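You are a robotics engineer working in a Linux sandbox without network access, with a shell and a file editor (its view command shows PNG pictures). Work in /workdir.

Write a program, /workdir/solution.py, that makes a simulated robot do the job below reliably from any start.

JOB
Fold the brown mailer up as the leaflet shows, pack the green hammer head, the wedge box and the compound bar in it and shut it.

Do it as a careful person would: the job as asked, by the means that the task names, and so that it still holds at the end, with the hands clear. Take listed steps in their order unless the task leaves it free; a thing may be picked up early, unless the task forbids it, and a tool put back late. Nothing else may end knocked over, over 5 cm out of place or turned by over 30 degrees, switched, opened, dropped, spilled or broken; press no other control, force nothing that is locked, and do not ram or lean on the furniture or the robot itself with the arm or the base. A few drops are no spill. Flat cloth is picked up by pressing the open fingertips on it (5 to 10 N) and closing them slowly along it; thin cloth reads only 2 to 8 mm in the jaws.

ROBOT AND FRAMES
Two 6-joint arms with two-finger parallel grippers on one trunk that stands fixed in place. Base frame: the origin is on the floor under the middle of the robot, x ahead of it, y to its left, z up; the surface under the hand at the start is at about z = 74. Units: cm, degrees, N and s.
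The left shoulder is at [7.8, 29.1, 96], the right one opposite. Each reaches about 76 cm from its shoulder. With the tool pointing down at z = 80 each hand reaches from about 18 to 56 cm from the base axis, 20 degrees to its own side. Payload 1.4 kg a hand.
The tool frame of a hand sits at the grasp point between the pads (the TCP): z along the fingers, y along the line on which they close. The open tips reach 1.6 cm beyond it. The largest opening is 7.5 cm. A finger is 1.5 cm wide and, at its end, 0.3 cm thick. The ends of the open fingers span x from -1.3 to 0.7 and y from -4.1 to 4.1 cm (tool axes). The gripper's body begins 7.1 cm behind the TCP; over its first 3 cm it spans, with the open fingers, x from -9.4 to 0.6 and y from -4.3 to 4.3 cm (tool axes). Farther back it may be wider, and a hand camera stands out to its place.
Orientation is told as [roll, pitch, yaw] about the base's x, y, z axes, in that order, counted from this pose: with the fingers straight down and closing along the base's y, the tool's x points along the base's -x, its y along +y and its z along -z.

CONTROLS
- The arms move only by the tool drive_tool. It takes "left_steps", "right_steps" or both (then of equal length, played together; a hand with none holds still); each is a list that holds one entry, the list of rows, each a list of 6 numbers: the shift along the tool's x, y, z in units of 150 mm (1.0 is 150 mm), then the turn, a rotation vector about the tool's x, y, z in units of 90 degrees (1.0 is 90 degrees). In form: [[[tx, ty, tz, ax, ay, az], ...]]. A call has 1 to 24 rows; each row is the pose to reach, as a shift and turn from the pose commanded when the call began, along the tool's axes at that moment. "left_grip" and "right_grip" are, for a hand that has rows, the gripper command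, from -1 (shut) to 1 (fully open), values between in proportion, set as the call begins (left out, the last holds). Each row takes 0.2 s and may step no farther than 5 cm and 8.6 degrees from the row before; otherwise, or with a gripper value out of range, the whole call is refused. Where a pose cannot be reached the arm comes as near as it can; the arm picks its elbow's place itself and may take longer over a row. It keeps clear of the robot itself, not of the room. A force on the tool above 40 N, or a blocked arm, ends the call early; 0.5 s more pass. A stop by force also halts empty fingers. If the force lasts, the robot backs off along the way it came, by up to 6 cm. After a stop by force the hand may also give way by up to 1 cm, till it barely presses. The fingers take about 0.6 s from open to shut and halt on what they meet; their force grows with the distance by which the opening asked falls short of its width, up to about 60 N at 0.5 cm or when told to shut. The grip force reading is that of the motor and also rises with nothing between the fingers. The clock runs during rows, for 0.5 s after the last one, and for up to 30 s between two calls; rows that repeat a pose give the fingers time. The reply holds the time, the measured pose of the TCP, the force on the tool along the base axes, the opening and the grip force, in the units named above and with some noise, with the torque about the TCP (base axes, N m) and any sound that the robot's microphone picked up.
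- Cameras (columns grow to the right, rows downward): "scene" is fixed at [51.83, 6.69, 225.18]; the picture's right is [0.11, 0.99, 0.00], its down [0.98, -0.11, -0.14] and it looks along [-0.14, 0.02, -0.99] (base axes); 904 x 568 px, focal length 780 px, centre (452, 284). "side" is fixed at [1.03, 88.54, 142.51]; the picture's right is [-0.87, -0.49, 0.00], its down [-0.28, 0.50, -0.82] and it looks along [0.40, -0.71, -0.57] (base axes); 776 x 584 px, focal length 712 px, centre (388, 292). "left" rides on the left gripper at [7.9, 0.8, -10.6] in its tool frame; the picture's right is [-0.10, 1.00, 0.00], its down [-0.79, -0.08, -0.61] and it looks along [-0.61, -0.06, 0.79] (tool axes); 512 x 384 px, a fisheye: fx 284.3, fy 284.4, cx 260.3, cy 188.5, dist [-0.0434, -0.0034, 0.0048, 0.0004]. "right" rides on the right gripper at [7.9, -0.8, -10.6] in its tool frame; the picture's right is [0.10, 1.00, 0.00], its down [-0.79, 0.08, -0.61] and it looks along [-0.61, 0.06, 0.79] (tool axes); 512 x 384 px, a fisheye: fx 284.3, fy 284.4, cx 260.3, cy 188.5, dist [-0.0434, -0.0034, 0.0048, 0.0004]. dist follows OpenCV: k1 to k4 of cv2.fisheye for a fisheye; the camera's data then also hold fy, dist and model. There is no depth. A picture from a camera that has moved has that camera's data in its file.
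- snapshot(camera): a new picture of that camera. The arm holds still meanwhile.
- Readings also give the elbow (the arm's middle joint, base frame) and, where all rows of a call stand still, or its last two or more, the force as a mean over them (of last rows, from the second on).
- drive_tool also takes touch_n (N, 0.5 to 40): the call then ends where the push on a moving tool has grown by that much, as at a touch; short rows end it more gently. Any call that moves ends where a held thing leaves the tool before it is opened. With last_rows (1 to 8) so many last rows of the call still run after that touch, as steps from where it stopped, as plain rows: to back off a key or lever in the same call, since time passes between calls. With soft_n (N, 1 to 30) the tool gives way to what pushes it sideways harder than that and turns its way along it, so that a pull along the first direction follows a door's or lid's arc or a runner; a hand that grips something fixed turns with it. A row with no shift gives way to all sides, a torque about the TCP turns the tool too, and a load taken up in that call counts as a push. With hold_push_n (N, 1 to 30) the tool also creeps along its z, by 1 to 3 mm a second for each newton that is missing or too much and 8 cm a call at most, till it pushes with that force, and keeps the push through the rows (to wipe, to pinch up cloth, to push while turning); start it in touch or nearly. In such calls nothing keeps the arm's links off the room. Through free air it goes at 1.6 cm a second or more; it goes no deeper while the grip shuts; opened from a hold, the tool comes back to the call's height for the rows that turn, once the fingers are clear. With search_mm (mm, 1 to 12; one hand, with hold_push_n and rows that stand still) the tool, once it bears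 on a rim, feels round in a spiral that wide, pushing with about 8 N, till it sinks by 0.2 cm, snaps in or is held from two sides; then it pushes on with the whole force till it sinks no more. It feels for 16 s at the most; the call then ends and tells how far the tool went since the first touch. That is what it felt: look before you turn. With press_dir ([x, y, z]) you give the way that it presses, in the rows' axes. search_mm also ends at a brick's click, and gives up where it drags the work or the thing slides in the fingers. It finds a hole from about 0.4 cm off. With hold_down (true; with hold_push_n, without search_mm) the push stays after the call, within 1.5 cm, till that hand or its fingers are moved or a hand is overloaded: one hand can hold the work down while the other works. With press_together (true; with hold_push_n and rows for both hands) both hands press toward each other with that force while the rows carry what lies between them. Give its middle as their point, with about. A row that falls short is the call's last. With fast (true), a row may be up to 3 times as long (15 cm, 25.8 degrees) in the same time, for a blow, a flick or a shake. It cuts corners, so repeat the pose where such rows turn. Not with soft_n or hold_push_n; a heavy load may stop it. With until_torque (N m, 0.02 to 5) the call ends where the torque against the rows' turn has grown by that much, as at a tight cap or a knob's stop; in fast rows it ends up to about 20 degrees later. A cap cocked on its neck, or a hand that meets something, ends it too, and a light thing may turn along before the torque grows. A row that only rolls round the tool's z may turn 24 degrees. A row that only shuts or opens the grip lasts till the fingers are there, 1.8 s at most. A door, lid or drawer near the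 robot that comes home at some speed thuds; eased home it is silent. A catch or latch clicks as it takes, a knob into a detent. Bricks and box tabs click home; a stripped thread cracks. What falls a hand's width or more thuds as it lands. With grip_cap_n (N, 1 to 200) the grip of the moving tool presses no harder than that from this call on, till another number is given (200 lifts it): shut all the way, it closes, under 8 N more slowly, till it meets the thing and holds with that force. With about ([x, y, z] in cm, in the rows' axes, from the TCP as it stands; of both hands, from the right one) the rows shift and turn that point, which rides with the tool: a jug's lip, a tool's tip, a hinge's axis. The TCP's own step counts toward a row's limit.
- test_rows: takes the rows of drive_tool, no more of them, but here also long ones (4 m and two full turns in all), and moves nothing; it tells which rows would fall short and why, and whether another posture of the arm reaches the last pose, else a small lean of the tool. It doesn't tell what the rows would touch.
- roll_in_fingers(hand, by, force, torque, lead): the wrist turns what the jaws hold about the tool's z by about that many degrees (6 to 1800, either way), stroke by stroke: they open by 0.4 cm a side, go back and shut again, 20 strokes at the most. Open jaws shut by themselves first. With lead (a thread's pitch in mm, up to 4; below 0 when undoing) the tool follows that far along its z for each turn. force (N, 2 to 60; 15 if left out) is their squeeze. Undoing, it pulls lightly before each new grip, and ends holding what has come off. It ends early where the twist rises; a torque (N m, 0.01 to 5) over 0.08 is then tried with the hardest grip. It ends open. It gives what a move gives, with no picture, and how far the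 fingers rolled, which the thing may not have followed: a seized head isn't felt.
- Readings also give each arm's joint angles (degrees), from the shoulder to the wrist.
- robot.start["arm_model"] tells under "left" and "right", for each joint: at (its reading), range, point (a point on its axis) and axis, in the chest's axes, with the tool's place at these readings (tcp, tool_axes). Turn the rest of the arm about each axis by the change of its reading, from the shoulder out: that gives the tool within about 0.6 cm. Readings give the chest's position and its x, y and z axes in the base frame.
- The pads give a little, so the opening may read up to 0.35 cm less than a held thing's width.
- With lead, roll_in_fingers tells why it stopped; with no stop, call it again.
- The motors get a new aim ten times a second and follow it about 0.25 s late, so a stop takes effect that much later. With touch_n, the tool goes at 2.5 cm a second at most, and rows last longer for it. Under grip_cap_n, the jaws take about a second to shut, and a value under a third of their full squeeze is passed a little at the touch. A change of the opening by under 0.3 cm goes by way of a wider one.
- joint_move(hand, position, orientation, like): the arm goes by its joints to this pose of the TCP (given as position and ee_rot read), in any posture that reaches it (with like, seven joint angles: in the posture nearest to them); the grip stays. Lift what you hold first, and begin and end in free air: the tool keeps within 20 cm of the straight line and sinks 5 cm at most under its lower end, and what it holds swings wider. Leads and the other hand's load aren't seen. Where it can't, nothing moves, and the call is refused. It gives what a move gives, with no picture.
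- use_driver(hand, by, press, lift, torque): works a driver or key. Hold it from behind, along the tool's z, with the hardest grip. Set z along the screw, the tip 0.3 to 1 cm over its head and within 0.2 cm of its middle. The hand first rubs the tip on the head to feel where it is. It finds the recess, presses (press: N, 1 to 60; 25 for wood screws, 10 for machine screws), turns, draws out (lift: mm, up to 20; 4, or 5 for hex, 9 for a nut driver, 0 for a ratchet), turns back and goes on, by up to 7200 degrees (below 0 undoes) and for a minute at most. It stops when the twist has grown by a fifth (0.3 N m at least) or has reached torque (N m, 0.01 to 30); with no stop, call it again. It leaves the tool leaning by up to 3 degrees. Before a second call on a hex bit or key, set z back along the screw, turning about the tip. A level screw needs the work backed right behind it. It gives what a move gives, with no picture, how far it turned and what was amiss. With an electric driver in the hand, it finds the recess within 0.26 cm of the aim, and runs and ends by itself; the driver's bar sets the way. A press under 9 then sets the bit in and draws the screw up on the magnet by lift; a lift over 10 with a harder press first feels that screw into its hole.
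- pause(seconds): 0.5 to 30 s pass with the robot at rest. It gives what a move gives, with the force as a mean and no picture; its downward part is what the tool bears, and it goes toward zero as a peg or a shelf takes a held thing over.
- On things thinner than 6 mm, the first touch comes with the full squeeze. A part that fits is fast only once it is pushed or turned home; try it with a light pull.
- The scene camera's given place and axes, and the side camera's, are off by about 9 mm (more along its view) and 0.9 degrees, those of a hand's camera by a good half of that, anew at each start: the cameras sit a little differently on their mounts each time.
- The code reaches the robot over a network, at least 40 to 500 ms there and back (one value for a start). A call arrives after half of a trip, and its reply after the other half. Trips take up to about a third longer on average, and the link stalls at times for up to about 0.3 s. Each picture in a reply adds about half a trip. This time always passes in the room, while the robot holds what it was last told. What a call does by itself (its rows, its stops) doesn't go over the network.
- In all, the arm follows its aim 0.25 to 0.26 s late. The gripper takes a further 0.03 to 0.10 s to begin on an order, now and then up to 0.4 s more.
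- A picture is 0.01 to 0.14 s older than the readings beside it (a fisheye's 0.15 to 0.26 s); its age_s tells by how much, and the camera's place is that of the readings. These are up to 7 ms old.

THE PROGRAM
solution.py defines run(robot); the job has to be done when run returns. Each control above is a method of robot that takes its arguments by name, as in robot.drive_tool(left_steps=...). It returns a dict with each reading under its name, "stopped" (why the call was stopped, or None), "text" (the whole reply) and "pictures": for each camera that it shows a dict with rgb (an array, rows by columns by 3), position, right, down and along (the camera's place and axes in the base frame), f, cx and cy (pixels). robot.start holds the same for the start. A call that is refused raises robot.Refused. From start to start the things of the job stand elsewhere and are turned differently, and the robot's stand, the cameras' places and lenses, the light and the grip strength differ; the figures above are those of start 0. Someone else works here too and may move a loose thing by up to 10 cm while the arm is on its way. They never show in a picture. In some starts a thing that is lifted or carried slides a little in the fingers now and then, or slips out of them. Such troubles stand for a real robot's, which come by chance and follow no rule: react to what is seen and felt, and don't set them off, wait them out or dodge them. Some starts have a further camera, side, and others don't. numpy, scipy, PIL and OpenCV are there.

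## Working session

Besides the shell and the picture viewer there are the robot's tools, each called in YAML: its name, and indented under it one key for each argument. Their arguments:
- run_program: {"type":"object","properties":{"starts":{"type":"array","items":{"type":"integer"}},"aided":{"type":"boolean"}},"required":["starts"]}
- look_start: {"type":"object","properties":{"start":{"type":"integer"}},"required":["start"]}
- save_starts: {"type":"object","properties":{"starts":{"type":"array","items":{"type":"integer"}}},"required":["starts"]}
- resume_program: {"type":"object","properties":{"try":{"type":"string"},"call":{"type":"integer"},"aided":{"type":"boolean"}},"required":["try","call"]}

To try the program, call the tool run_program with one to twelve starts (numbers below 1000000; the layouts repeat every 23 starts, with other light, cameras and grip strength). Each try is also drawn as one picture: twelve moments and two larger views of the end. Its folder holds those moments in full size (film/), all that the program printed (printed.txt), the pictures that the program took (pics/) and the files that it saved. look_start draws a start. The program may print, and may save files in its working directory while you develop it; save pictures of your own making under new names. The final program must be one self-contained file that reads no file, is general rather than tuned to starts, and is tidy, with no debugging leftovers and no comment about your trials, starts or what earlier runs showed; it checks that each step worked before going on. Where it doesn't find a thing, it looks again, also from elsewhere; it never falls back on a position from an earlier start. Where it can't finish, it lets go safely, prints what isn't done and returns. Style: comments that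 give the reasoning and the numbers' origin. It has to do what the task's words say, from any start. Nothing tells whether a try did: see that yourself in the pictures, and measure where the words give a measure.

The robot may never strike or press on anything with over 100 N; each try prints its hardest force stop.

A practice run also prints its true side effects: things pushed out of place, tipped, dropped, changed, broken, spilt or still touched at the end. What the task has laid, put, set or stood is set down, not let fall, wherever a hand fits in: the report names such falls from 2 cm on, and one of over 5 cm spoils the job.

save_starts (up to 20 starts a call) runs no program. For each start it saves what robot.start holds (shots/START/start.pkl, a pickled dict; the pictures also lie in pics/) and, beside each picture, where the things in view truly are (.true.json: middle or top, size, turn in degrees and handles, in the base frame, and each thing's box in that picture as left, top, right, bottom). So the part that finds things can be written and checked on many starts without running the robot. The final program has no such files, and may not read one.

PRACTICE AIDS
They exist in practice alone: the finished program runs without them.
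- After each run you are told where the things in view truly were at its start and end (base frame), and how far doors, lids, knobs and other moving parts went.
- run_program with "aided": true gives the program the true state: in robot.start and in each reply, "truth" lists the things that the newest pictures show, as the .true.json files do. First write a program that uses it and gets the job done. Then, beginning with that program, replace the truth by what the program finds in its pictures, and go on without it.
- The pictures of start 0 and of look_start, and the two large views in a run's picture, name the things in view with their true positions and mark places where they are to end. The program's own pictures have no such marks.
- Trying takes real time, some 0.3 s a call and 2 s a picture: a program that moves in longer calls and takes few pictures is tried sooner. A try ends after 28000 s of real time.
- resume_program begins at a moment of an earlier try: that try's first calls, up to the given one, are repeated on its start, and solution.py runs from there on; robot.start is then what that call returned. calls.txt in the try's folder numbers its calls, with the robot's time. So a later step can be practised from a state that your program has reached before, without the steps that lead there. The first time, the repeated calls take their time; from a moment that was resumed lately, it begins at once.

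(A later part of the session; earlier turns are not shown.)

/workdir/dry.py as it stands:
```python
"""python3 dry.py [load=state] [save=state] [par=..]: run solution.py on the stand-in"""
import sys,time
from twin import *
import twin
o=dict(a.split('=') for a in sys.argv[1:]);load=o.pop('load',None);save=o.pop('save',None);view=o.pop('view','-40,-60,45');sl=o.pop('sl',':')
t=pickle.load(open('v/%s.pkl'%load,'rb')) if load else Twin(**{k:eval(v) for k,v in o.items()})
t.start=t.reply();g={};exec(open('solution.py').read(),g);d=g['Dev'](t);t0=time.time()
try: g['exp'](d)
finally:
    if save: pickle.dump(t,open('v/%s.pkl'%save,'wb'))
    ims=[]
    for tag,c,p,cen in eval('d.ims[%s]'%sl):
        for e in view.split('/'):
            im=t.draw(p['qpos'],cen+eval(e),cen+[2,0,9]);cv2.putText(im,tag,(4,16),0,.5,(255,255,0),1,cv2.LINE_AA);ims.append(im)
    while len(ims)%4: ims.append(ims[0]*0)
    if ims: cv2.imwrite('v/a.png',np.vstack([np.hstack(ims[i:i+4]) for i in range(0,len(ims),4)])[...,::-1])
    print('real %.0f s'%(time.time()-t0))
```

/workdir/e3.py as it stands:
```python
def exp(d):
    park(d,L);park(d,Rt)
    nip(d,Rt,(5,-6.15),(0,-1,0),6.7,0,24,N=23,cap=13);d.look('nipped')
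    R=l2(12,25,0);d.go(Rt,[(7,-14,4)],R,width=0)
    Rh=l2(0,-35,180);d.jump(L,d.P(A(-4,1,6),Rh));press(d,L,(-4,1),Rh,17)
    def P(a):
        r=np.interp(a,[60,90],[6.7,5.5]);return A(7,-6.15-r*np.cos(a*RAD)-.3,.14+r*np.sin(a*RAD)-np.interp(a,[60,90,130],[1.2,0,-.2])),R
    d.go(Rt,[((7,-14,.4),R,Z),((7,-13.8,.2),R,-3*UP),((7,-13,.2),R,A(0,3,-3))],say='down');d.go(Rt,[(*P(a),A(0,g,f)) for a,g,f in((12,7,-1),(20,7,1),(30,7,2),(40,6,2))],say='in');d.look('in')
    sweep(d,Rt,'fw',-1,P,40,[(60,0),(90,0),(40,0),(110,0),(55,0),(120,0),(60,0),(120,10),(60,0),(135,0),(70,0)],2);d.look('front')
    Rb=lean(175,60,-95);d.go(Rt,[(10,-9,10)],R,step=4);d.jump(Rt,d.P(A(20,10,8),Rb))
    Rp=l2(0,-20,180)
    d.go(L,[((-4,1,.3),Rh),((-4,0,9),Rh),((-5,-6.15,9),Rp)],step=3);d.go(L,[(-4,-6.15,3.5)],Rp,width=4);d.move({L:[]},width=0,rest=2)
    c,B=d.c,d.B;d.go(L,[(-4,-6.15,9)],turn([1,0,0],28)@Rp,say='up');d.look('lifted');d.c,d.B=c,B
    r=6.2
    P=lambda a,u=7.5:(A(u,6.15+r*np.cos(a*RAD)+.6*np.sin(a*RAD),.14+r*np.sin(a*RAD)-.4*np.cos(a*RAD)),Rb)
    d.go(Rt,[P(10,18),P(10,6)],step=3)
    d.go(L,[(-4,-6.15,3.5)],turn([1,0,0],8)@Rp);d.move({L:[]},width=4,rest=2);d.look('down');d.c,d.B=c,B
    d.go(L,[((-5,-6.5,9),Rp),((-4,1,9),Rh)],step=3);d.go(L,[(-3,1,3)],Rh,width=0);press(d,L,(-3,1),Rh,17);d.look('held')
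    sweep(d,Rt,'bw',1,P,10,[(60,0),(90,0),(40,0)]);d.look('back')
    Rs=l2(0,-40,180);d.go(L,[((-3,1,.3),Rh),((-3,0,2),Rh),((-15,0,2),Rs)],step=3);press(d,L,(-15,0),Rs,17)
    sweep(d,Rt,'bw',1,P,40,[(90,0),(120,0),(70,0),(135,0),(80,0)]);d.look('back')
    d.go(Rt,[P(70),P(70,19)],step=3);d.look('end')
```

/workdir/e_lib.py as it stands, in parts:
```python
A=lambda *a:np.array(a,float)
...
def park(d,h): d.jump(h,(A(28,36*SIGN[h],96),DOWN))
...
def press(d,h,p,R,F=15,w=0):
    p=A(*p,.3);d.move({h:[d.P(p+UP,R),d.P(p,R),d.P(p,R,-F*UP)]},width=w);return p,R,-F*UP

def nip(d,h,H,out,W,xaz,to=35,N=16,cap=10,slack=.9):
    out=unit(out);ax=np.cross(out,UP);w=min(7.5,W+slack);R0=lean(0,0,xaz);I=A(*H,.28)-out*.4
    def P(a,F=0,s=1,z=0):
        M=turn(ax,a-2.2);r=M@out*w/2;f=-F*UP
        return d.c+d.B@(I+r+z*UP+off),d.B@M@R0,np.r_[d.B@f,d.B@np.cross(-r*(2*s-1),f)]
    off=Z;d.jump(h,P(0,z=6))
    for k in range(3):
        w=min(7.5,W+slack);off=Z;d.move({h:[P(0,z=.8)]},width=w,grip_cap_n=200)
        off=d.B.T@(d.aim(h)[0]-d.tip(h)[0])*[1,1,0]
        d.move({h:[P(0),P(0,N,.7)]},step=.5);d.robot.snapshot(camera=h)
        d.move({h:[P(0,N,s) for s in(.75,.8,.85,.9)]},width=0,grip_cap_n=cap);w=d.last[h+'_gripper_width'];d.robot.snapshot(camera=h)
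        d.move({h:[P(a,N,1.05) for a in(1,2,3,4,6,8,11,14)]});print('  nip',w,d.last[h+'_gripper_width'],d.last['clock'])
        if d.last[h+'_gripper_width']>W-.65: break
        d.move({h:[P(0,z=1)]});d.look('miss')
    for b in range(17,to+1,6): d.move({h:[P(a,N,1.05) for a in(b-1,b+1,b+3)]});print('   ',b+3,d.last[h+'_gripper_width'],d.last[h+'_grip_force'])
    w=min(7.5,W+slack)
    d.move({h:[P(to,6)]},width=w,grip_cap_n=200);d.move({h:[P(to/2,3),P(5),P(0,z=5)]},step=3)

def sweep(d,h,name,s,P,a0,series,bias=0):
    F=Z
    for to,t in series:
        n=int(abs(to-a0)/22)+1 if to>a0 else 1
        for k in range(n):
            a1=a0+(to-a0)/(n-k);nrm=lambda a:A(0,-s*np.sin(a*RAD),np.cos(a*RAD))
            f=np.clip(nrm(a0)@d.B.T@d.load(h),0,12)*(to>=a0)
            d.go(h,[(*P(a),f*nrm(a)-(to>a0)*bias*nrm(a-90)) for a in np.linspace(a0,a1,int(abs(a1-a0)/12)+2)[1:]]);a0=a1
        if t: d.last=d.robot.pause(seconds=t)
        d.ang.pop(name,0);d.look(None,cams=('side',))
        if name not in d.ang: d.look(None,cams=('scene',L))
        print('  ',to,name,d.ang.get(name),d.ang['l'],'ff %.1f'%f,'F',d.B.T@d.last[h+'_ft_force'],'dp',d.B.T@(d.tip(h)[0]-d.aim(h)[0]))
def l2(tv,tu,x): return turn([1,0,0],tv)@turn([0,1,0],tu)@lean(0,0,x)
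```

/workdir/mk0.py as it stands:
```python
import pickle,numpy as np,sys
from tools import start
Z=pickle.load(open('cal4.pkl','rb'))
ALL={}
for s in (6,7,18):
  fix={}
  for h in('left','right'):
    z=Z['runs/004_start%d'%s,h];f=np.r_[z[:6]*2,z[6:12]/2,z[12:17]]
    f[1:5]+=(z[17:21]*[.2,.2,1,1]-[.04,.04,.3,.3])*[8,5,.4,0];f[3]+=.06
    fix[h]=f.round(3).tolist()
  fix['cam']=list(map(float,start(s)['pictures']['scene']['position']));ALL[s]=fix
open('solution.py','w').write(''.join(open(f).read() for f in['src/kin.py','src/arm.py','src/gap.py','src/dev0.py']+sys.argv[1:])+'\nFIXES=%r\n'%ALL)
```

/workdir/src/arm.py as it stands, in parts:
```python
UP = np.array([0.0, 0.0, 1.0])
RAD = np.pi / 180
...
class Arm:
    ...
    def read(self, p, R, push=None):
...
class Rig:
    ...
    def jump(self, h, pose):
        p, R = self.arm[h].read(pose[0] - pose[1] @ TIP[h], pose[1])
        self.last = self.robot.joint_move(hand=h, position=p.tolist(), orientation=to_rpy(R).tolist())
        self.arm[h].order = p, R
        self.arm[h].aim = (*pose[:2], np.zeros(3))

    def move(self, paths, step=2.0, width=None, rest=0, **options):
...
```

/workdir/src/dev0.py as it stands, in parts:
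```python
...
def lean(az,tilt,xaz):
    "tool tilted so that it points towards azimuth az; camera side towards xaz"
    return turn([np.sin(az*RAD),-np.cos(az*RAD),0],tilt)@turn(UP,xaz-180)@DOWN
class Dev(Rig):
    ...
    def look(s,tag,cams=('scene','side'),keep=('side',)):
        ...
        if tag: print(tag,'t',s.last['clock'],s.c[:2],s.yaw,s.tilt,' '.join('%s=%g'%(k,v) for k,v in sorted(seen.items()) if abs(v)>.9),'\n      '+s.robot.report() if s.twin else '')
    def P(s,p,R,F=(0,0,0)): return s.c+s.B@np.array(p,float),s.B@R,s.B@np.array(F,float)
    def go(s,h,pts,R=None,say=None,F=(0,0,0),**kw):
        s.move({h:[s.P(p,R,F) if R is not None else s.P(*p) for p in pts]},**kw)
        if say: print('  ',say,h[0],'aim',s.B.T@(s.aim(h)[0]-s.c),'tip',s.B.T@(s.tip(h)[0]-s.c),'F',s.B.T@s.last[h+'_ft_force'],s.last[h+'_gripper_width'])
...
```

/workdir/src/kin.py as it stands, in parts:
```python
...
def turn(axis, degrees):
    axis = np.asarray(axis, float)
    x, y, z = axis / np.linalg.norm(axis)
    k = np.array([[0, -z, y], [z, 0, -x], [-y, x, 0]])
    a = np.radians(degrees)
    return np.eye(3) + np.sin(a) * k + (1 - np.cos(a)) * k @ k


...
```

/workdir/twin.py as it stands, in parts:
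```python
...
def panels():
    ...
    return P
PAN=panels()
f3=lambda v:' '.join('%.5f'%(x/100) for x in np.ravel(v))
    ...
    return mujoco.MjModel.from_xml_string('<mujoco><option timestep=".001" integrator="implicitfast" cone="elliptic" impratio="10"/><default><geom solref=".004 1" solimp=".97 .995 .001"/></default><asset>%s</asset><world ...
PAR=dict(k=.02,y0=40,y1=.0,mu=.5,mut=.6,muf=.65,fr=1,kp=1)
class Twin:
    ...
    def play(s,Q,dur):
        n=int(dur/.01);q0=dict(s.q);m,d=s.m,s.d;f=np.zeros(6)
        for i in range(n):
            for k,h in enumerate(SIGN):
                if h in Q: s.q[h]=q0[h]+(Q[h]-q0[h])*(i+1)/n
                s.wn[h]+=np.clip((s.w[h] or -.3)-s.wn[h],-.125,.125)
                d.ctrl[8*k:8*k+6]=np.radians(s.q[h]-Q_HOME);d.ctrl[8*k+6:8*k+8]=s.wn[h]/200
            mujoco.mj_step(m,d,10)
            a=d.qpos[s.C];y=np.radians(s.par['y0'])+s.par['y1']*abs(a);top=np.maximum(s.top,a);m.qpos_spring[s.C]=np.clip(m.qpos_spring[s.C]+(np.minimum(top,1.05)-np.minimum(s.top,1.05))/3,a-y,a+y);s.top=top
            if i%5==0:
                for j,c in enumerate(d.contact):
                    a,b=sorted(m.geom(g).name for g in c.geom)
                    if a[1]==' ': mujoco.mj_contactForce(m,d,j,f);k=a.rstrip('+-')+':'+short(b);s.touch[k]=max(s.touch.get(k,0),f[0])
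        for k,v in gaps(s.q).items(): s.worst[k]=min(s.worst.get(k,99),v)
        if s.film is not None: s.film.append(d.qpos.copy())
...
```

View /workdir/v/a.png

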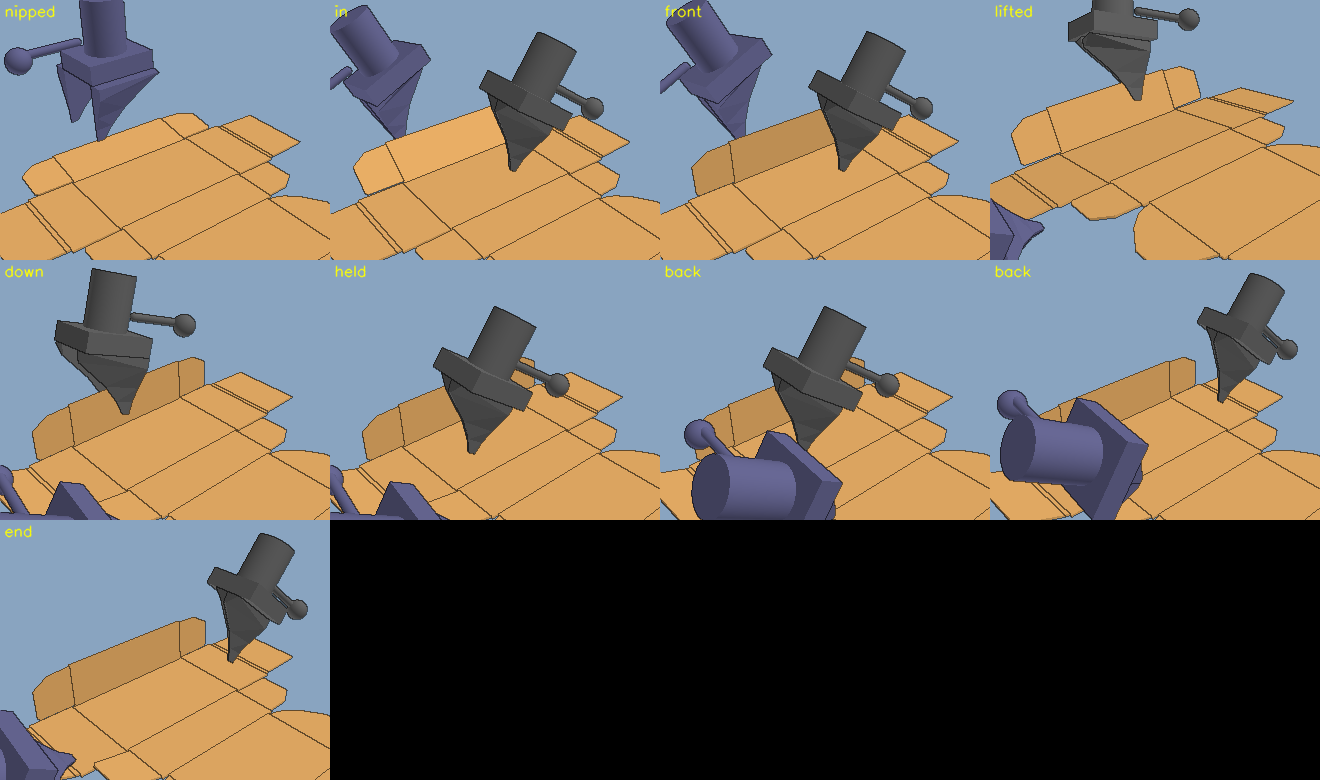

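```bash
cd /workdir && python3 - <<'E'
s=open('e_lib.py').read()
s=s.replace("cap=10,slack=.9):","cap=10,slack=.9,pitch=0):").replace("R0=lean(0,0,xaz);I=A","R0=lean(0,0,xaz);R0=turn(R0[:,1],pitch)@R0;I=A")
s=s.replace("        d.move({h:[P(0,z=1)]});d.look('miss')\n","        w=W+slack;d.move({h:[P(7,z=1),P(0,z=1)]},width=min(w,7.5));d.look('miss')\n    else: d.move({h:[P(0,z=5)]});return\n").replace("for k in range(3):\n        w=min","for k in range(2):\n        w=min")
open('e_lib.py','w').write(s)
s=open('e3.py').read()
s=s[:s.index("    Rb=lean(175")]
s=s.replace("    nip(d,Rt,(5,","""    if d.c[0]<40:
        nip(d,Rt,(11.6,6.15),(0,1,0),6.4,0,36,N=23,cap=13,slack=.75);d.look('r back')
        nip(d,Rt,(9.2,19.3),(1,0,0),5.8,-90,30,N=20,cap=11,pitch=-22);d.look('r wing');park(d,Rt)
        nip(d,L,(-17.7,0),(-1,0,0),6.55,-90,30,N=20,cap=11);d.look('l inner')
        nip(d,L,(-11.6,6.15),(0,1,0),6.4,180,36,N=23,cap=13,slack=.75);d.look('l back')
        return
    nip(d,Rt,(5,""")
open('e3.py','w').write(s)
E
python3 mk0.py e_lib.py e3.py && python3 dry.py c=37.3,-3.6 yaw=-98 sl=:0 2>&1 | cut -c1-200|grep -v " fw "
```

```text
  nip 6.26 5.99 11.5
    20 5.99 13.0
    26 5.98 13.0
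    32 5.98 13.0
    38 2.8 13.0
r back t 19.3 [37.3 -3.6] -98 6 bw=6 rbe=4.2 
      R f0:rbe=19 R f0:row=25 R f0:table=10 | 
  nip 5.98 5.56 27.2
    20 5.41 11.0
    26 5.27 11.0
    32 5.12 11.0
r wing t 33.5 [37.3 -3.7] -98 6 bw=6 rbe=4.2 rlw=10.1 
      R f0:lid=22 R f0:rlw=47 R f0:table=22 | 
  nip 6.35 5.86 43.1
miss t 44.8 [37.3 -3.6] -98 6 bw=6.1 liw=4.5 rbe=4.2 rlw=10 
      L f0:liw=22 L f0:low=6 L f0:lwt=17 L f0:table=17 | 
  nip 6.33 5.94 50.6
    20 5.79 11.0
    26 5.7 11.0
    32 5.61 11.0
l inner t 56.9 [37.3 -4.8] -98 6 bw=6.1 liw=13 lwt=1.7 rbe=4.2 rlw=10 
      L f0:liw=46 L f0:lwt=16 L f0:table=18 | 
  nip 6.25 5.97 64.8
    20 5.97 13.0
    26 5.97 13.0
    32 5.97 13.0
    38 5.97 13.0
l back t 72.6 [37.2 -4.7] -99 0 bw=9.6 lbe=1.1 liw=13 lwt=1.7 rbe=4.2 rlw=10.1 
      L f0:lbe=64 L f0:llw=2 L f0:low=23 L f0:table=15 | 
real 10 s
```

```bash
cd /workdir && sed -i 's/P(0,N,.7)/P(0,N,.77)/; s/(.75,.8,.85,.9)/(.8,.82,.85,.9)/; s/>W-.65/>W-1/' e_lib.py && sed -i 's/N=23,cap=13/N=24,cap=11/g; s/N=20,cap=11/N=20,cap=9/g' e3.py && python3 mk0.py e_lib.py e3.py
```

```text
(no output)
```

run_program:
  starts: [18,6]
  aided: true

```text
start 18: the program ran to its end; ended at 82 s after 62 calls; force stops 1, the hardest at 40 N; side effects: none; picture: runs/021_start18/film.png
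truly, at the start (base frame, cm): brown mailer middle [37.3, -3.6, 74.1], turned -98.0 degrees; green hammer head middle [37.7, 41.1, 75.1], turned 177.0 degrees; brown mailer inside top [37.7, -3.7, 74.3], turned -98.0 degrees; wedge box middle [49.4, -35.2, 74.9], turned -61.0 degrees; compound bar middle [31.2, -35.1, 74.9], turned -4.0 degrees; brown mailer left front ear middle [29.7, 10.3, 74.1], turned to -0.0 degrees (shut 90.0, open 0.0); brown mailer left outer wall middle [39.1, 10.0, 74.1], turned to 0.0 degrees (shut 90.0, open 0.0); brown mailer left wall top middle [39.6, 13.6, 74.1], turned to 0.0 degrees (shut 90.0, open 0.0); brown mailer front wall middle [27.9, -2.3, 74.1], turned to 0.0 degrees (shut 90.0, open 0.0); brown mailer left inner wall middle [40.1, 17.2, 74.1], turned to 0.0 degrees (shut 90.0, open 0.0); brown mailer left back ear middle [48.3, 7.8, 74.1], turned to 0.0 degrees (shut 90.0, open 0.0); brown mailer back wall middle [46.7, -4.9, 74.1], turned to -0.0 degrees (shut 90.0, open 0.0); brown mailer right front ear middle [26.3, -15.0, 74.1], turned to -0.0 degrees (shut 90.0, open 0.0); brown mailer right outer wall middle [35.4, -17.2, 74.1], turned to 0.0 degrees (shut 90.0, open 0.0); brown mailer left lid wing middle [57.6, 5.4, 74.1], turned to 0.0 degrees (shut 90.0, open 0.0); brown mailer lid middle [56.0, -6.2, 74.1], turned to -0.0 degrees (shut 90.0, open 0.0)
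truly, at the end (base frame, cm): brown mailer middle [38.3, -3.7, 74.2], turned -99.0 degrees; green hammer head middle [37.7, 41.1, 75.1], turned 177.0 degrees; brown mailer inside top [38.7, -3.8, 74.3], turned -99.0 degrees; wedge box middle [49.4, -35.2, 74.9], turned -61.0 degrees; compound bar middle [31.2, -35.1, 74.9], turned -4.0 degrees; brown mailer left back ear middle [49.5, 7.5, 74.2], turned to 0.4 degrees (shut 90.0, open 0.0); brown mailer left outer wall middle [40.3, 9.8, 74.2], turned to 0.0 degrees (shut 90.0, open 0.0); brown mailer left wall top middle [40.9, 13.5, 74.2], turned to 0.9 degrees (shut 90.0, open 0.0); brown mailer left inner wall middle [41.4, 17.0, 74.6], turned to 6.2 degrees (shut 90.0, open 0.0); brown mailer back wall middle [47.7, -5.1, 74.2], turned to 0.3 degrees (shut 90.0, open 0.0); brown mailer left lid wing middle [58.7, 5.0, 74.2], turned to 0.5 degrees (shut 90.0, open 0.0); brown mailer left front ear middle [30.9, 10.3, 74.2], turned to 0.4 degrees (shut 90.0, open 0.0); brown mailer lid middle [56.9, -6.5, 74.2], turned to -0.4 degrees (shut 90.0, open 0.0); brown mailer front wall middle [28.9, -2.3, 74.2], turned to 0.1 degrees (shut 90.0, open 0.0); brown mailer right back ear middle [45.6, -17.7, 74.2], turned to 0.3 degrees (shut 90.0, open 0.0); brown mailer right outer wall middle [36.2, -17.3, 74.2], turned to -0.0 degrees (shut 90.0, open 0.0)
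truly, parts that move: brown mailer left front ear turns from 90 (shut) to 0 (open) degrees: -0 at the start, -0 to 0.4 on the way, 0.4 at the end; brown mailer left outer wall turns from 90 (shut) to 0 (open) degrees: 0 at the start, -0.1 to 0.2 on the way, 0 at the end; brown mailer left wall top turns from 90 (shut) to 0 (open) degrees: 0 at the start, 0 to 7.9 on the way, 0.9 at the end; brown mailer front wall turns from 90 (shut) to 0 (open) degrees: 0 at the start, 0 to 0.1 on the way, 0.1 at the end; brown mailer left inner wall turns from 90 (shut) to 0 (open) degrees: 0 at the start, 0 to 25.3 on the way, 6.2 at the end; brown mailer left back ear turns from 90 (shut) to 0 (open) degrees: 0 at the start, 0 to 7.9 on the way, 0.4 at the end; brown mailer back wall turns from 90 (shut) to 0 (open) degrees: -0 at the start, -0.1 to 13.5 on the way, 0.3 at the end; brown mailer right front ear turns from 90 (shut) to 0 (open) degrees: -0 at the start, -0 to 1.2 on the way, 1.1 at the end
  nip 6.98 6.9 14.0
    20 4.86 0.0
    26 2.46 0.0
    32 0.0 14.6
    38 0.0 14.9
r back t 24.4 [37.8 -3.8] -98.0 0 rfe=1.1 
  nip 6.27 6.13 35.1
    20 6.07 5.4
    26 5.8 8.5
    32 5.75 6.7
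r wing t 43.4 [37.8 -4. ] -98.0 0 rfe=1.1 rlw=10.9 
  nip 6.87 6.81 56.0
    20 6.8 9.7
    26 6.77 8.4
    32 6.72 7.1
l inner t 64.0 [37.8 -3.8] -98.0 0 liw=6.2 
  nip 7.05 7.0 74.9
    20 5.9 0.1
    26 4.28 0.2
    32 1.18 0.0
   >> stopped in row 1 (left hand): the force on the tool passed its limit at 40 N (the readings are from after the stop); the commanded pose is now the measured one
FAIL RuntimeError('stopped in row 1 (left hand): the force on the tool passed its limit at 40 N (the readings are from after the stop); the commanded pose is now the measured one') [('run', 270), ('exp', 338), ('nip', 315), ('move', 189)]
fail t 81.0 [38.3 -3.7] -99.0 0 liw=6.2

start 6: the program ran to its end; ended at 35 s after 29 calls; force stops 0; side effects: post box is still touched; picture: runs/021_start6/film.png
truly, at the start (base frame, cm): brown mailer middle [41.8, -0.3, 74.1], turned -93.0 degrees; green hammer head middle [30.8, 34.7, 75.1], turned -45.0 degrees; brown mailer inside top [42.2, -0.3, 74.3], turned -93.0 degrees; wedge box middle [40.8, -37.6, 74.9], turned 99.0 degrees; compound bar middle [51.2, -18.5, 74.9], turned -165.0 degrees; brown mailer left front ear middle [33.0, 12.8, 74.1], turned to -0.0 degrees (shut 90.0, open 0.0); brown mailer front wall middle [32.3, 0.1, 74.1], turned to 0.0 degrees (shut 90.0, open 0.0); brown mailer left outer wall middle [42.4, 13.4, 74.1], turned to 0.0 degrees (shut 90.0, open 0.0); brown mailer left wall top middle [42.6, 17.0, 74.1], turned to 0.0 degrees (shut 90.0, open 0.0); brown mailer left inner wall middle [42.7, 20.7, 74.1], turned to 0.0 degrees (shut 90.0, open 0.0); brown mailer right front ear middle [31.8, -12.6, 74.1], turned to -0.0 degrees (shut 90.0, open 0.0); brown mailer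 left back ear middle [51.7, 12.0, 74.1], turned to 0.0 degrees (shut 90.0, open 0.0); brown mailer back wall middle [51.3, -0.8, 74.1], turned to -0.0 degrees (shut 90.0, open 0.0); brown mailer right wall top middle [41.0, -17.7, 74.1], turned to 0.0 degrees (shut 90.0, open 0.0); brown mailer right inner wall middle [40.8, -21.3, 74.1], turned to 0.0 degrees (shut 90.0, open 0.0); brown mailer right outer wall middle [41.2, -14.0, 74.1], turned to 0.0 degrees (shut 90.0, open 0.0)
truly, at the end (base frame, cm): brown mailer middle [41.9, -0.5, 74.1], turned -90.0 degrees; green hammer head middle [30.8, 34.7, 75.1], turned -45.0 degrees; brown mailer inside top [42.3, -0.5, 74.3], turned -90.0 degrees; wedge box middle [40.8, -37.6, 74.9], turned 99.0 degrees; compound bar middle [51.7, -18.5, 74.9], turned -167.0 degrees; brown mailer right front ear middle [32.4, -13.2, 74.4], turned to 0.0 degrees (shut 90.0, open 0.0); brown mailer left outer wall middle [42.0, 13.2, 74.2], turned to 0.1 degrees (shut 90.0, open 0.0); brown mailer front wall middle [32.4, -0.4, 74.4], turned to 4.3 degrees (shut 90.0, open 0.0); brown mailer back wall middle [51.4, -0.6, 74.1], turned to 0.0 degrees (shut 90.0, open 0.0); brown mailer left back ear middle [51.4, 12.2, 74.2], turned to 0.0 degrees (shut 90.0, open 0.0); brown mailer right outer wall middle [41.8, -14.2, 74.2], turned to 0.1 degrees (shut 90.0, open 0.0); brown mailer left wall top middle [42.0, 16.9, 74.2], turned to -0.0 degrees (shut 90.0, open 0.0); brown mailer left front ear middle [32.6, 12.3, 74.4], turned to 0.0 degrees (shut 90.0, open 0.0); brown mailer right wall top middle [41.7, -17.9, 74.2], turned to 0.0 degrees (shut 90.0, open 0.0); brown mailer left inner wall middle [42.1, 20.5, 74.2], turned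 to -0.0 degrees (shut 90.0, open 0.0); brown mailer right inner wall middle [41.7, -21.5, 74.2], turned to 0.0 degrees (shut 90.0, open 0.0)
truly, parts that move: brown mailer left front ear turns from 90 (shut) to 0 (open) degrees: -0 at the start, -0 to -0 on the way, 0 at the end; brown mailer front wall turns from 90 (shut) to 0 (open) degrees: 0 at the start, 0 to 14.7 on the way, 4.3 at the end; brown mailer left outer wall turns from 90 (shut) to 0 (open) degrees: 0 at the start, 0 to 0.2 on the way, 0.1 at the end; brown mailer left wall top turns from 90 (shut) to 0 (open) degrees: 0 at the start, -0.1 to 0 on the way, -0 at the end; brown mailer left inner wall turns from 90 (shut) to 0 (open) degrees: 0 at the start, 0 to 0 on the way, -0 at the end; brown mailer right front ear turns from 90 (shut) to 0 (open) degrees: -0 at the start, -0 to -0 on the way, 0 at the end; brown mailer left back ear turns from 90 (shut) to 0 (open) degrees: 0 at the start, 0 to 0 on the way, 0 at the end; brown mailer back wall turns from 90 (shut) to 0 (open) degrees: -0 at the start, -0.3 to -0 on the way, 0 at the end
  nip 6.69 6.64 14.1
    20 3.06 0.1
    26 0.45 0.0
nipped t 22.0 [41.3 -0.5] -93.0 0 fw=2.2 
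   down r aim [  7.  -13.    0.2] tip [  7.24 -12.82   0.34] F [ 1.93 -2.5   1.1 ] 0.0
   in r aim [  7.   -11.58   3.25] tip [ 5.62 -8.04  5.22] F [-0.47 -0.53 -0.9 ] 0.0
in t 31.2 [41.9 -0.5] -90.0 0 fw=4.3 
FAIL KeyError('l') [('run', 270), ('exp', 346), ('sweep', 330)]
fail t 33.4 [41.9 -0.5] -90.0 0 fw=4.3
```

```bash
cd /workdir && python3 - <<'E'
s=open('twin.py').read()
a=s.index("            a=d.qpos[s.C];y=");b=s.index("            if i%5==0")
s=s[:a]+'''            a=np.degrees(d.qpos[s.C]);s.top=np.maximum(s.top,a);y=np.clip(3.2+.6*s.top,13,s.par['y0']);r=np.clip(np.degrees(m.qpos_spring[s.C]),a-y,a+y)
            m.qpos_spring[s.C]=np.radians(r);m.jnt_stiffness[[m.joint(p[0]).id for p in PAN[1:]]]=s.par['M']*LEN/np.radians(y)
'''+s[b:]
s=s.replace("PAN=panels()","PAN=panels();LEN=np.array([p[5] for p in PAN[1:]])").replace("PAR=dict(k=.02,","PAR=dict(k=.06,M=.022,").replace("muf=.65","muf=.75")
open('twin.py','w').write(s)
s=open('e_lib.py').read()
a=s.index("        d.move({h:[P(0),P(0,N,.77)]}");b=s.index("def sweep(")
s=s[:a]+'''        d.move({h:[P(0),P(0,N,.77)]},step=.5)
        d.move({h:[P(0,N,s) for s in(.8,.82,.85,.9)]},width=W-1,grip_cap_n=cap);w=d.last[h+'_gripper_width']
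        d.move({h:[P(a,N,1.05) for a in(1,2,3,4,6,9)]});print('  nip',w,d.last[h+'_gripper_width'],d.last['clock'])
        if d.last[h+'_gripper_width']>W-.7: break
        w=W+slack;d.move({h:[P(7,z=1),P(0,z=1)]},width=min(w,7.5));d.look('miss')
    else: d.move({h:[P(0,z=5)]});return
    d.move({h:[]},width=W-1,grip_cap_n=cap2,rest=1)
    for b in range(12,to+1,6): d.move({h:[P(a,N,1.05) for a in(b-1,b+1,b+3)]});print('   ',b+3,d.last[h+'_gripper_width'],d.last[h+'_grip_force'],end='')
    w=min(7.5,W+slack);d.move({h:[P(b,N,1.05),P(b/2,N*.7),P(8,6)]},width=w,grip_cap_n=200);d.move({h:[P(8),P(8,z=5)]},step=3)
def finger(p,R,F,y):
    r=R[:,1]*y;return A(*p)-r,R,np.r_[F,np.cross(r,F)]
'''+s[b:]
s=s.replace("N=16,cap=10,slack","N=18,cap=10,cap2=10,slack").replace("d.ang['l'],'ff","d.ang.get('l'),'ff").replace(",0,12)*(to>=a0)",",0,14)*(to>=a0)")
s=s.replace("d.go(h,[(*P(a),f*nrm(a)-(to>a0)*bias*nrm(a-90))","d.go(h,[finger(*P(a),f*nrm(a)-(to>a0)*bias*nrm(a-90),y)").replace("series,bias=0):","series,bias=0,y=0):")
open('e_lib.py','w').write(s)
s=open('src/dev0.py').read()
s=s.replace("s.B@R,s.B@np.array(F,float)","s.B@R,(np.reshape(F,(-1,3))@s.B.T).ravel()")
open('src/dev0.py','w').write(s)
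E
cat > e3.py <<'E'
def front(d):
    nip(d,Rt,(5,-6.15),(0,-1,0),6.7,0,30,cap2=17);d.look('nipped')
    R=l2(22,25,0);y=3.5*np.sign(-R[1,1]);d.go(Rt,[finger((7,-14,4),R,Z,y)],width=7)
    Rh=l2(0,-35,180);d.jump(L,d.P(A(-3,0,6),Rh));press(d,L,(-3,0),Rh,18)
    def P(a):
        r=np.interp(a,[60,90],[6.7,5.7]);return A(7,-6.15-r*np.cos(a*RAD),.14+r*np.sin(a*RAD)-np.interp(a,[60,90,130],[1.,0,-.2])),R
    for k in range(3):
        d.go(Rt,[finger(p,R,F,y) for p,F in(((7,-14,4),Z),((7,-14,.4),Z),((7,-13.8,.2),-3*UP),((7,-12.7,.2),A(0,4,-3)))],say='down');d.go(Rt,[finger(*P(a),A(0,g,f),y) for a,g,f in((10,7,-1),(15,8,2),(22,8,4),(30,8,5),(38,8,4.5),(45,8,4))],say='in');d.look('in')
        if d.ang['fw']>25: break
    sweep(d,Rt,'fw',-1,P,45,[(60,0),(90,0),(40,0),(110,0),(55,0),(120,10),(60,0),(135,0),(70,0)],2,y);d.look('front')
def back(d):
    nip(d,Rt,(9.2,20),(1,0,0),5.8,-90,30,pitch=-24);d.look('r wing')
    R=lean(165,60,-105);d.jump(Rt,d.P(A(18,20,9),R))
    Rh=l2(0,-35,180);d.jump(L,d.P(A(-3,1,6),Rh));press(d,L,(-3,1),Rh,18)
    def P(a,u=7,r=7.5): return A(u,6.15+r*np.cos(a*RAD)+.6*np.sin(a*RAD),.14+r*np.sin(a*RAD)-.4*np.cos(a*RAD)),R
    d.go(Rt,[(17,20,3),(16.5,20,.2)],R,width=0,say='down');d.go(Rt,[((13.5,20,.2),R,Z),(*P(6,12,13.8),A(-2,0,1)),(*P(14,9,13.5),A(-3,0,2.5)),(*P(22,7,12),A(-3,-2,3)),(*P(30),A(0,-6,3))],step=1,say='in');d.look('in')
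    sweep(d,Rt,'bw',1,P,30,[(60,0),(90,0),(40,0)]);d.look('back')
    Rs=l2(0,-40,180);d.go(L,[((-3,1,.3),Rh),((-3,0,2),Rh),((-15,0,2),Rs)],step=3);press(d,L,(-15,0),Rs,18)
    sweep(d,Rt,'bw',1,P,40,[(90,0),(120,0),(70,0),(135,0),(80,0)]);d.look('back')
def exp(d):
    park(d,L);park(d,Rt)
    back(d) if d.c[0]<40 else front(d)
E
python3 mk0.py e_lib.py e3.py && (python3 dry.py c=41.8,-.3 yaw=-93 sl=:0 2>&1 | cut -c1-200 > v/o.txt &  python3 dry.py c=37.3,-3.6 yaw=-98 sl=:0 2>&1 | cut -c1-200; wait; cat v/o.txt)
```

```text
  nip 6.0 5.73 11.1
    15 5.51 10.0    21 4.78 -2.6    27 4.77 -3.5    33 4.76 -4.3r wing t 19.6 [37.3 -3.7] -98 0 rlw=1.4 
      R f0:lid=20 R f0:rlw=23 R f0:table=16 | 
   down r aim [16.5 20.   0.2] tip [16.66 19.82  0.19] F [ 0.49 -2.45  0.63] -0.09
   in r aim [ 7.   12.95  3.54] tip [ 6.12 10.28  3.93] F [ 1.02  2.61 -1.06] -0.09
in t 30.3 [37.7 -3.4] -96 0 rlw=1.4 
      L f0:floor=10 R f0:rlw=8 R f0:table=2 | 
   60 bw 0.0 -0.0 ff 0.1 F [ 0.98  2.78 -0.69] dp [ 0.12  0.08 -0.  ]
   90 bw 0.0 -0.0 ff 0.0 F [ 1.19  2.76 -0.91] dp [ 0.12  0.06 -0.06]
   40 bw 0.0 -0.0 ff 0.0 F [-1.05 -2.71  0.65] dp [-0.14 -0.11 -0.  ]
back t 35.6 [37.7 -3.4] -96 0 rlw=1.4 
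      L f0:floor=5 | 
   90 bw 0.0 -0.0 ff 0.3 F [ 1.18  2.74 -0.91] dp [ 0.08 -0.11 -0.11]
   120 bw 0.0 -0.0 ff 0.0 F [ 1.28  2.42 -1.12] dp [ 0.11  0.05 -0.08]
   70 bw 0.0 -0.0 ff 0.0 F [-1.08 -2.92  0.85] dp [-0.13 -0.08  0.06]
   135 bw 0.0 -0.0 ff 0.0 F [1.66 1.27 1.17] dp [0.08 0.17 0.18]
   80 bw 0.0 -0.0 ff 0.0 F [-1.09 -2.81  0.88] dp [-0.12 -0.07  0.06]
back t 49.6 [37.7 -3.4] -96 0 rlw=1.4 
      L f0:floor=5 L f0:low=10 | 
real 7 s
  nip 6.93 6.77 11.1
    15 5.68 -2.0    21 5.68 -2.9    27 5.67 -3.8    33 5.66 -4.6nipped t 19.6 [41.8 -0.3] -93 0  
      R f0:floor=21 R f0:fw=19 R f0:table=8 | 
   down r aim [ 7.   -9.45  1.51] tip [ 7.23 -9.66  1.61] F [ 2.24 -7.47  6.84] 7.01
   in r aim [ 7.   -7.64  5.19] tip [ 5.32 -2.3   9.69] F [-0.65 -1.2  -1.63] 7.0
in t 27.9 [42.3 -0.2] -91 0  
      L f0:floor=14 R f0:fw=9 R f0:table=10 | 
   down r aim [ 7.   -9.45  1.51] tip [ 7.28 -9.67  1.61] F [ 2.23 -7.69  7.1 ] 7.01
   in r aim [ 7.   -7.64  5.19] tip [ 5.38 -2.07  9.92] F [-0.71 -1.17 -1.62] 7.0
in t 31.3 [42.8 -0.1] -89 0  
      L f0:floor=15 R f0:fw=9 R f0:table=11 | 
   down r aim [ 7.   -9.45  1.51] tip [ 7.26 -9.69  1.61] F [ 2.02 -7.81  7.05] 7.01
   in r aim [ 7.   -7.64  5.19] tip [ 5.45 -1.85 10.13] F [-0.77 -1.13 -1.59] 7.0
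in t 34.7 [43.2 -0. ] -87 0  
      L f0:floor=16 R f0:fw=9 R f0:table=11 | 
   60 fw 0.0 -0.0 ff 0.3 F [-0.03 -2.42  0.08] dp [ 0.19  0.25 -0.02]
   90 fw 0.0 -0.0 ff 0.4 F [ 0.28 -2.97  0.25] dp [ 0.35 -0.47 -0.55]
   40 fw 0.0 -0.0 ff 0.0 F [0.68 1.51 1.17] dp [-0.02  0.17  0.16]
   110 fw 0.0 -0.0 ff 0.7 F [ 0.26 -2.95  0.19] dp [ 0.39 -0.85 -0.83]
   55 fw 0.0 -0.0 ff 0.0 F [-0.16  2.61 -0.5 ] dp [ 0.05  0.05 -0.1 ]
   120 fw 0.0 -0.0 ff 0.7 F [ 0.23 -2.86  0.16] dp [ 0.41 -1.08 -0.98]
   60 fw 0.0 -0.0 ff 0.0 F [-0.19  2.65 -0.44] dp [ 0.05  0.06 -0.09]
   135 fw 0.0 -0.0 ff 0.8 F [ 0.13 -2.73  0.24] dp [ 0.43 -1.46 -1.2 ]
   70 fw 0.0 -0.0 ff 0.0 F [-0.24  2.72 -0.35] dp [ 0.05  0.07 -0.09]
front t 54.9 [43.2 -0. ] -87 0  
      L f0:floor=12 | 
real 9 s
```

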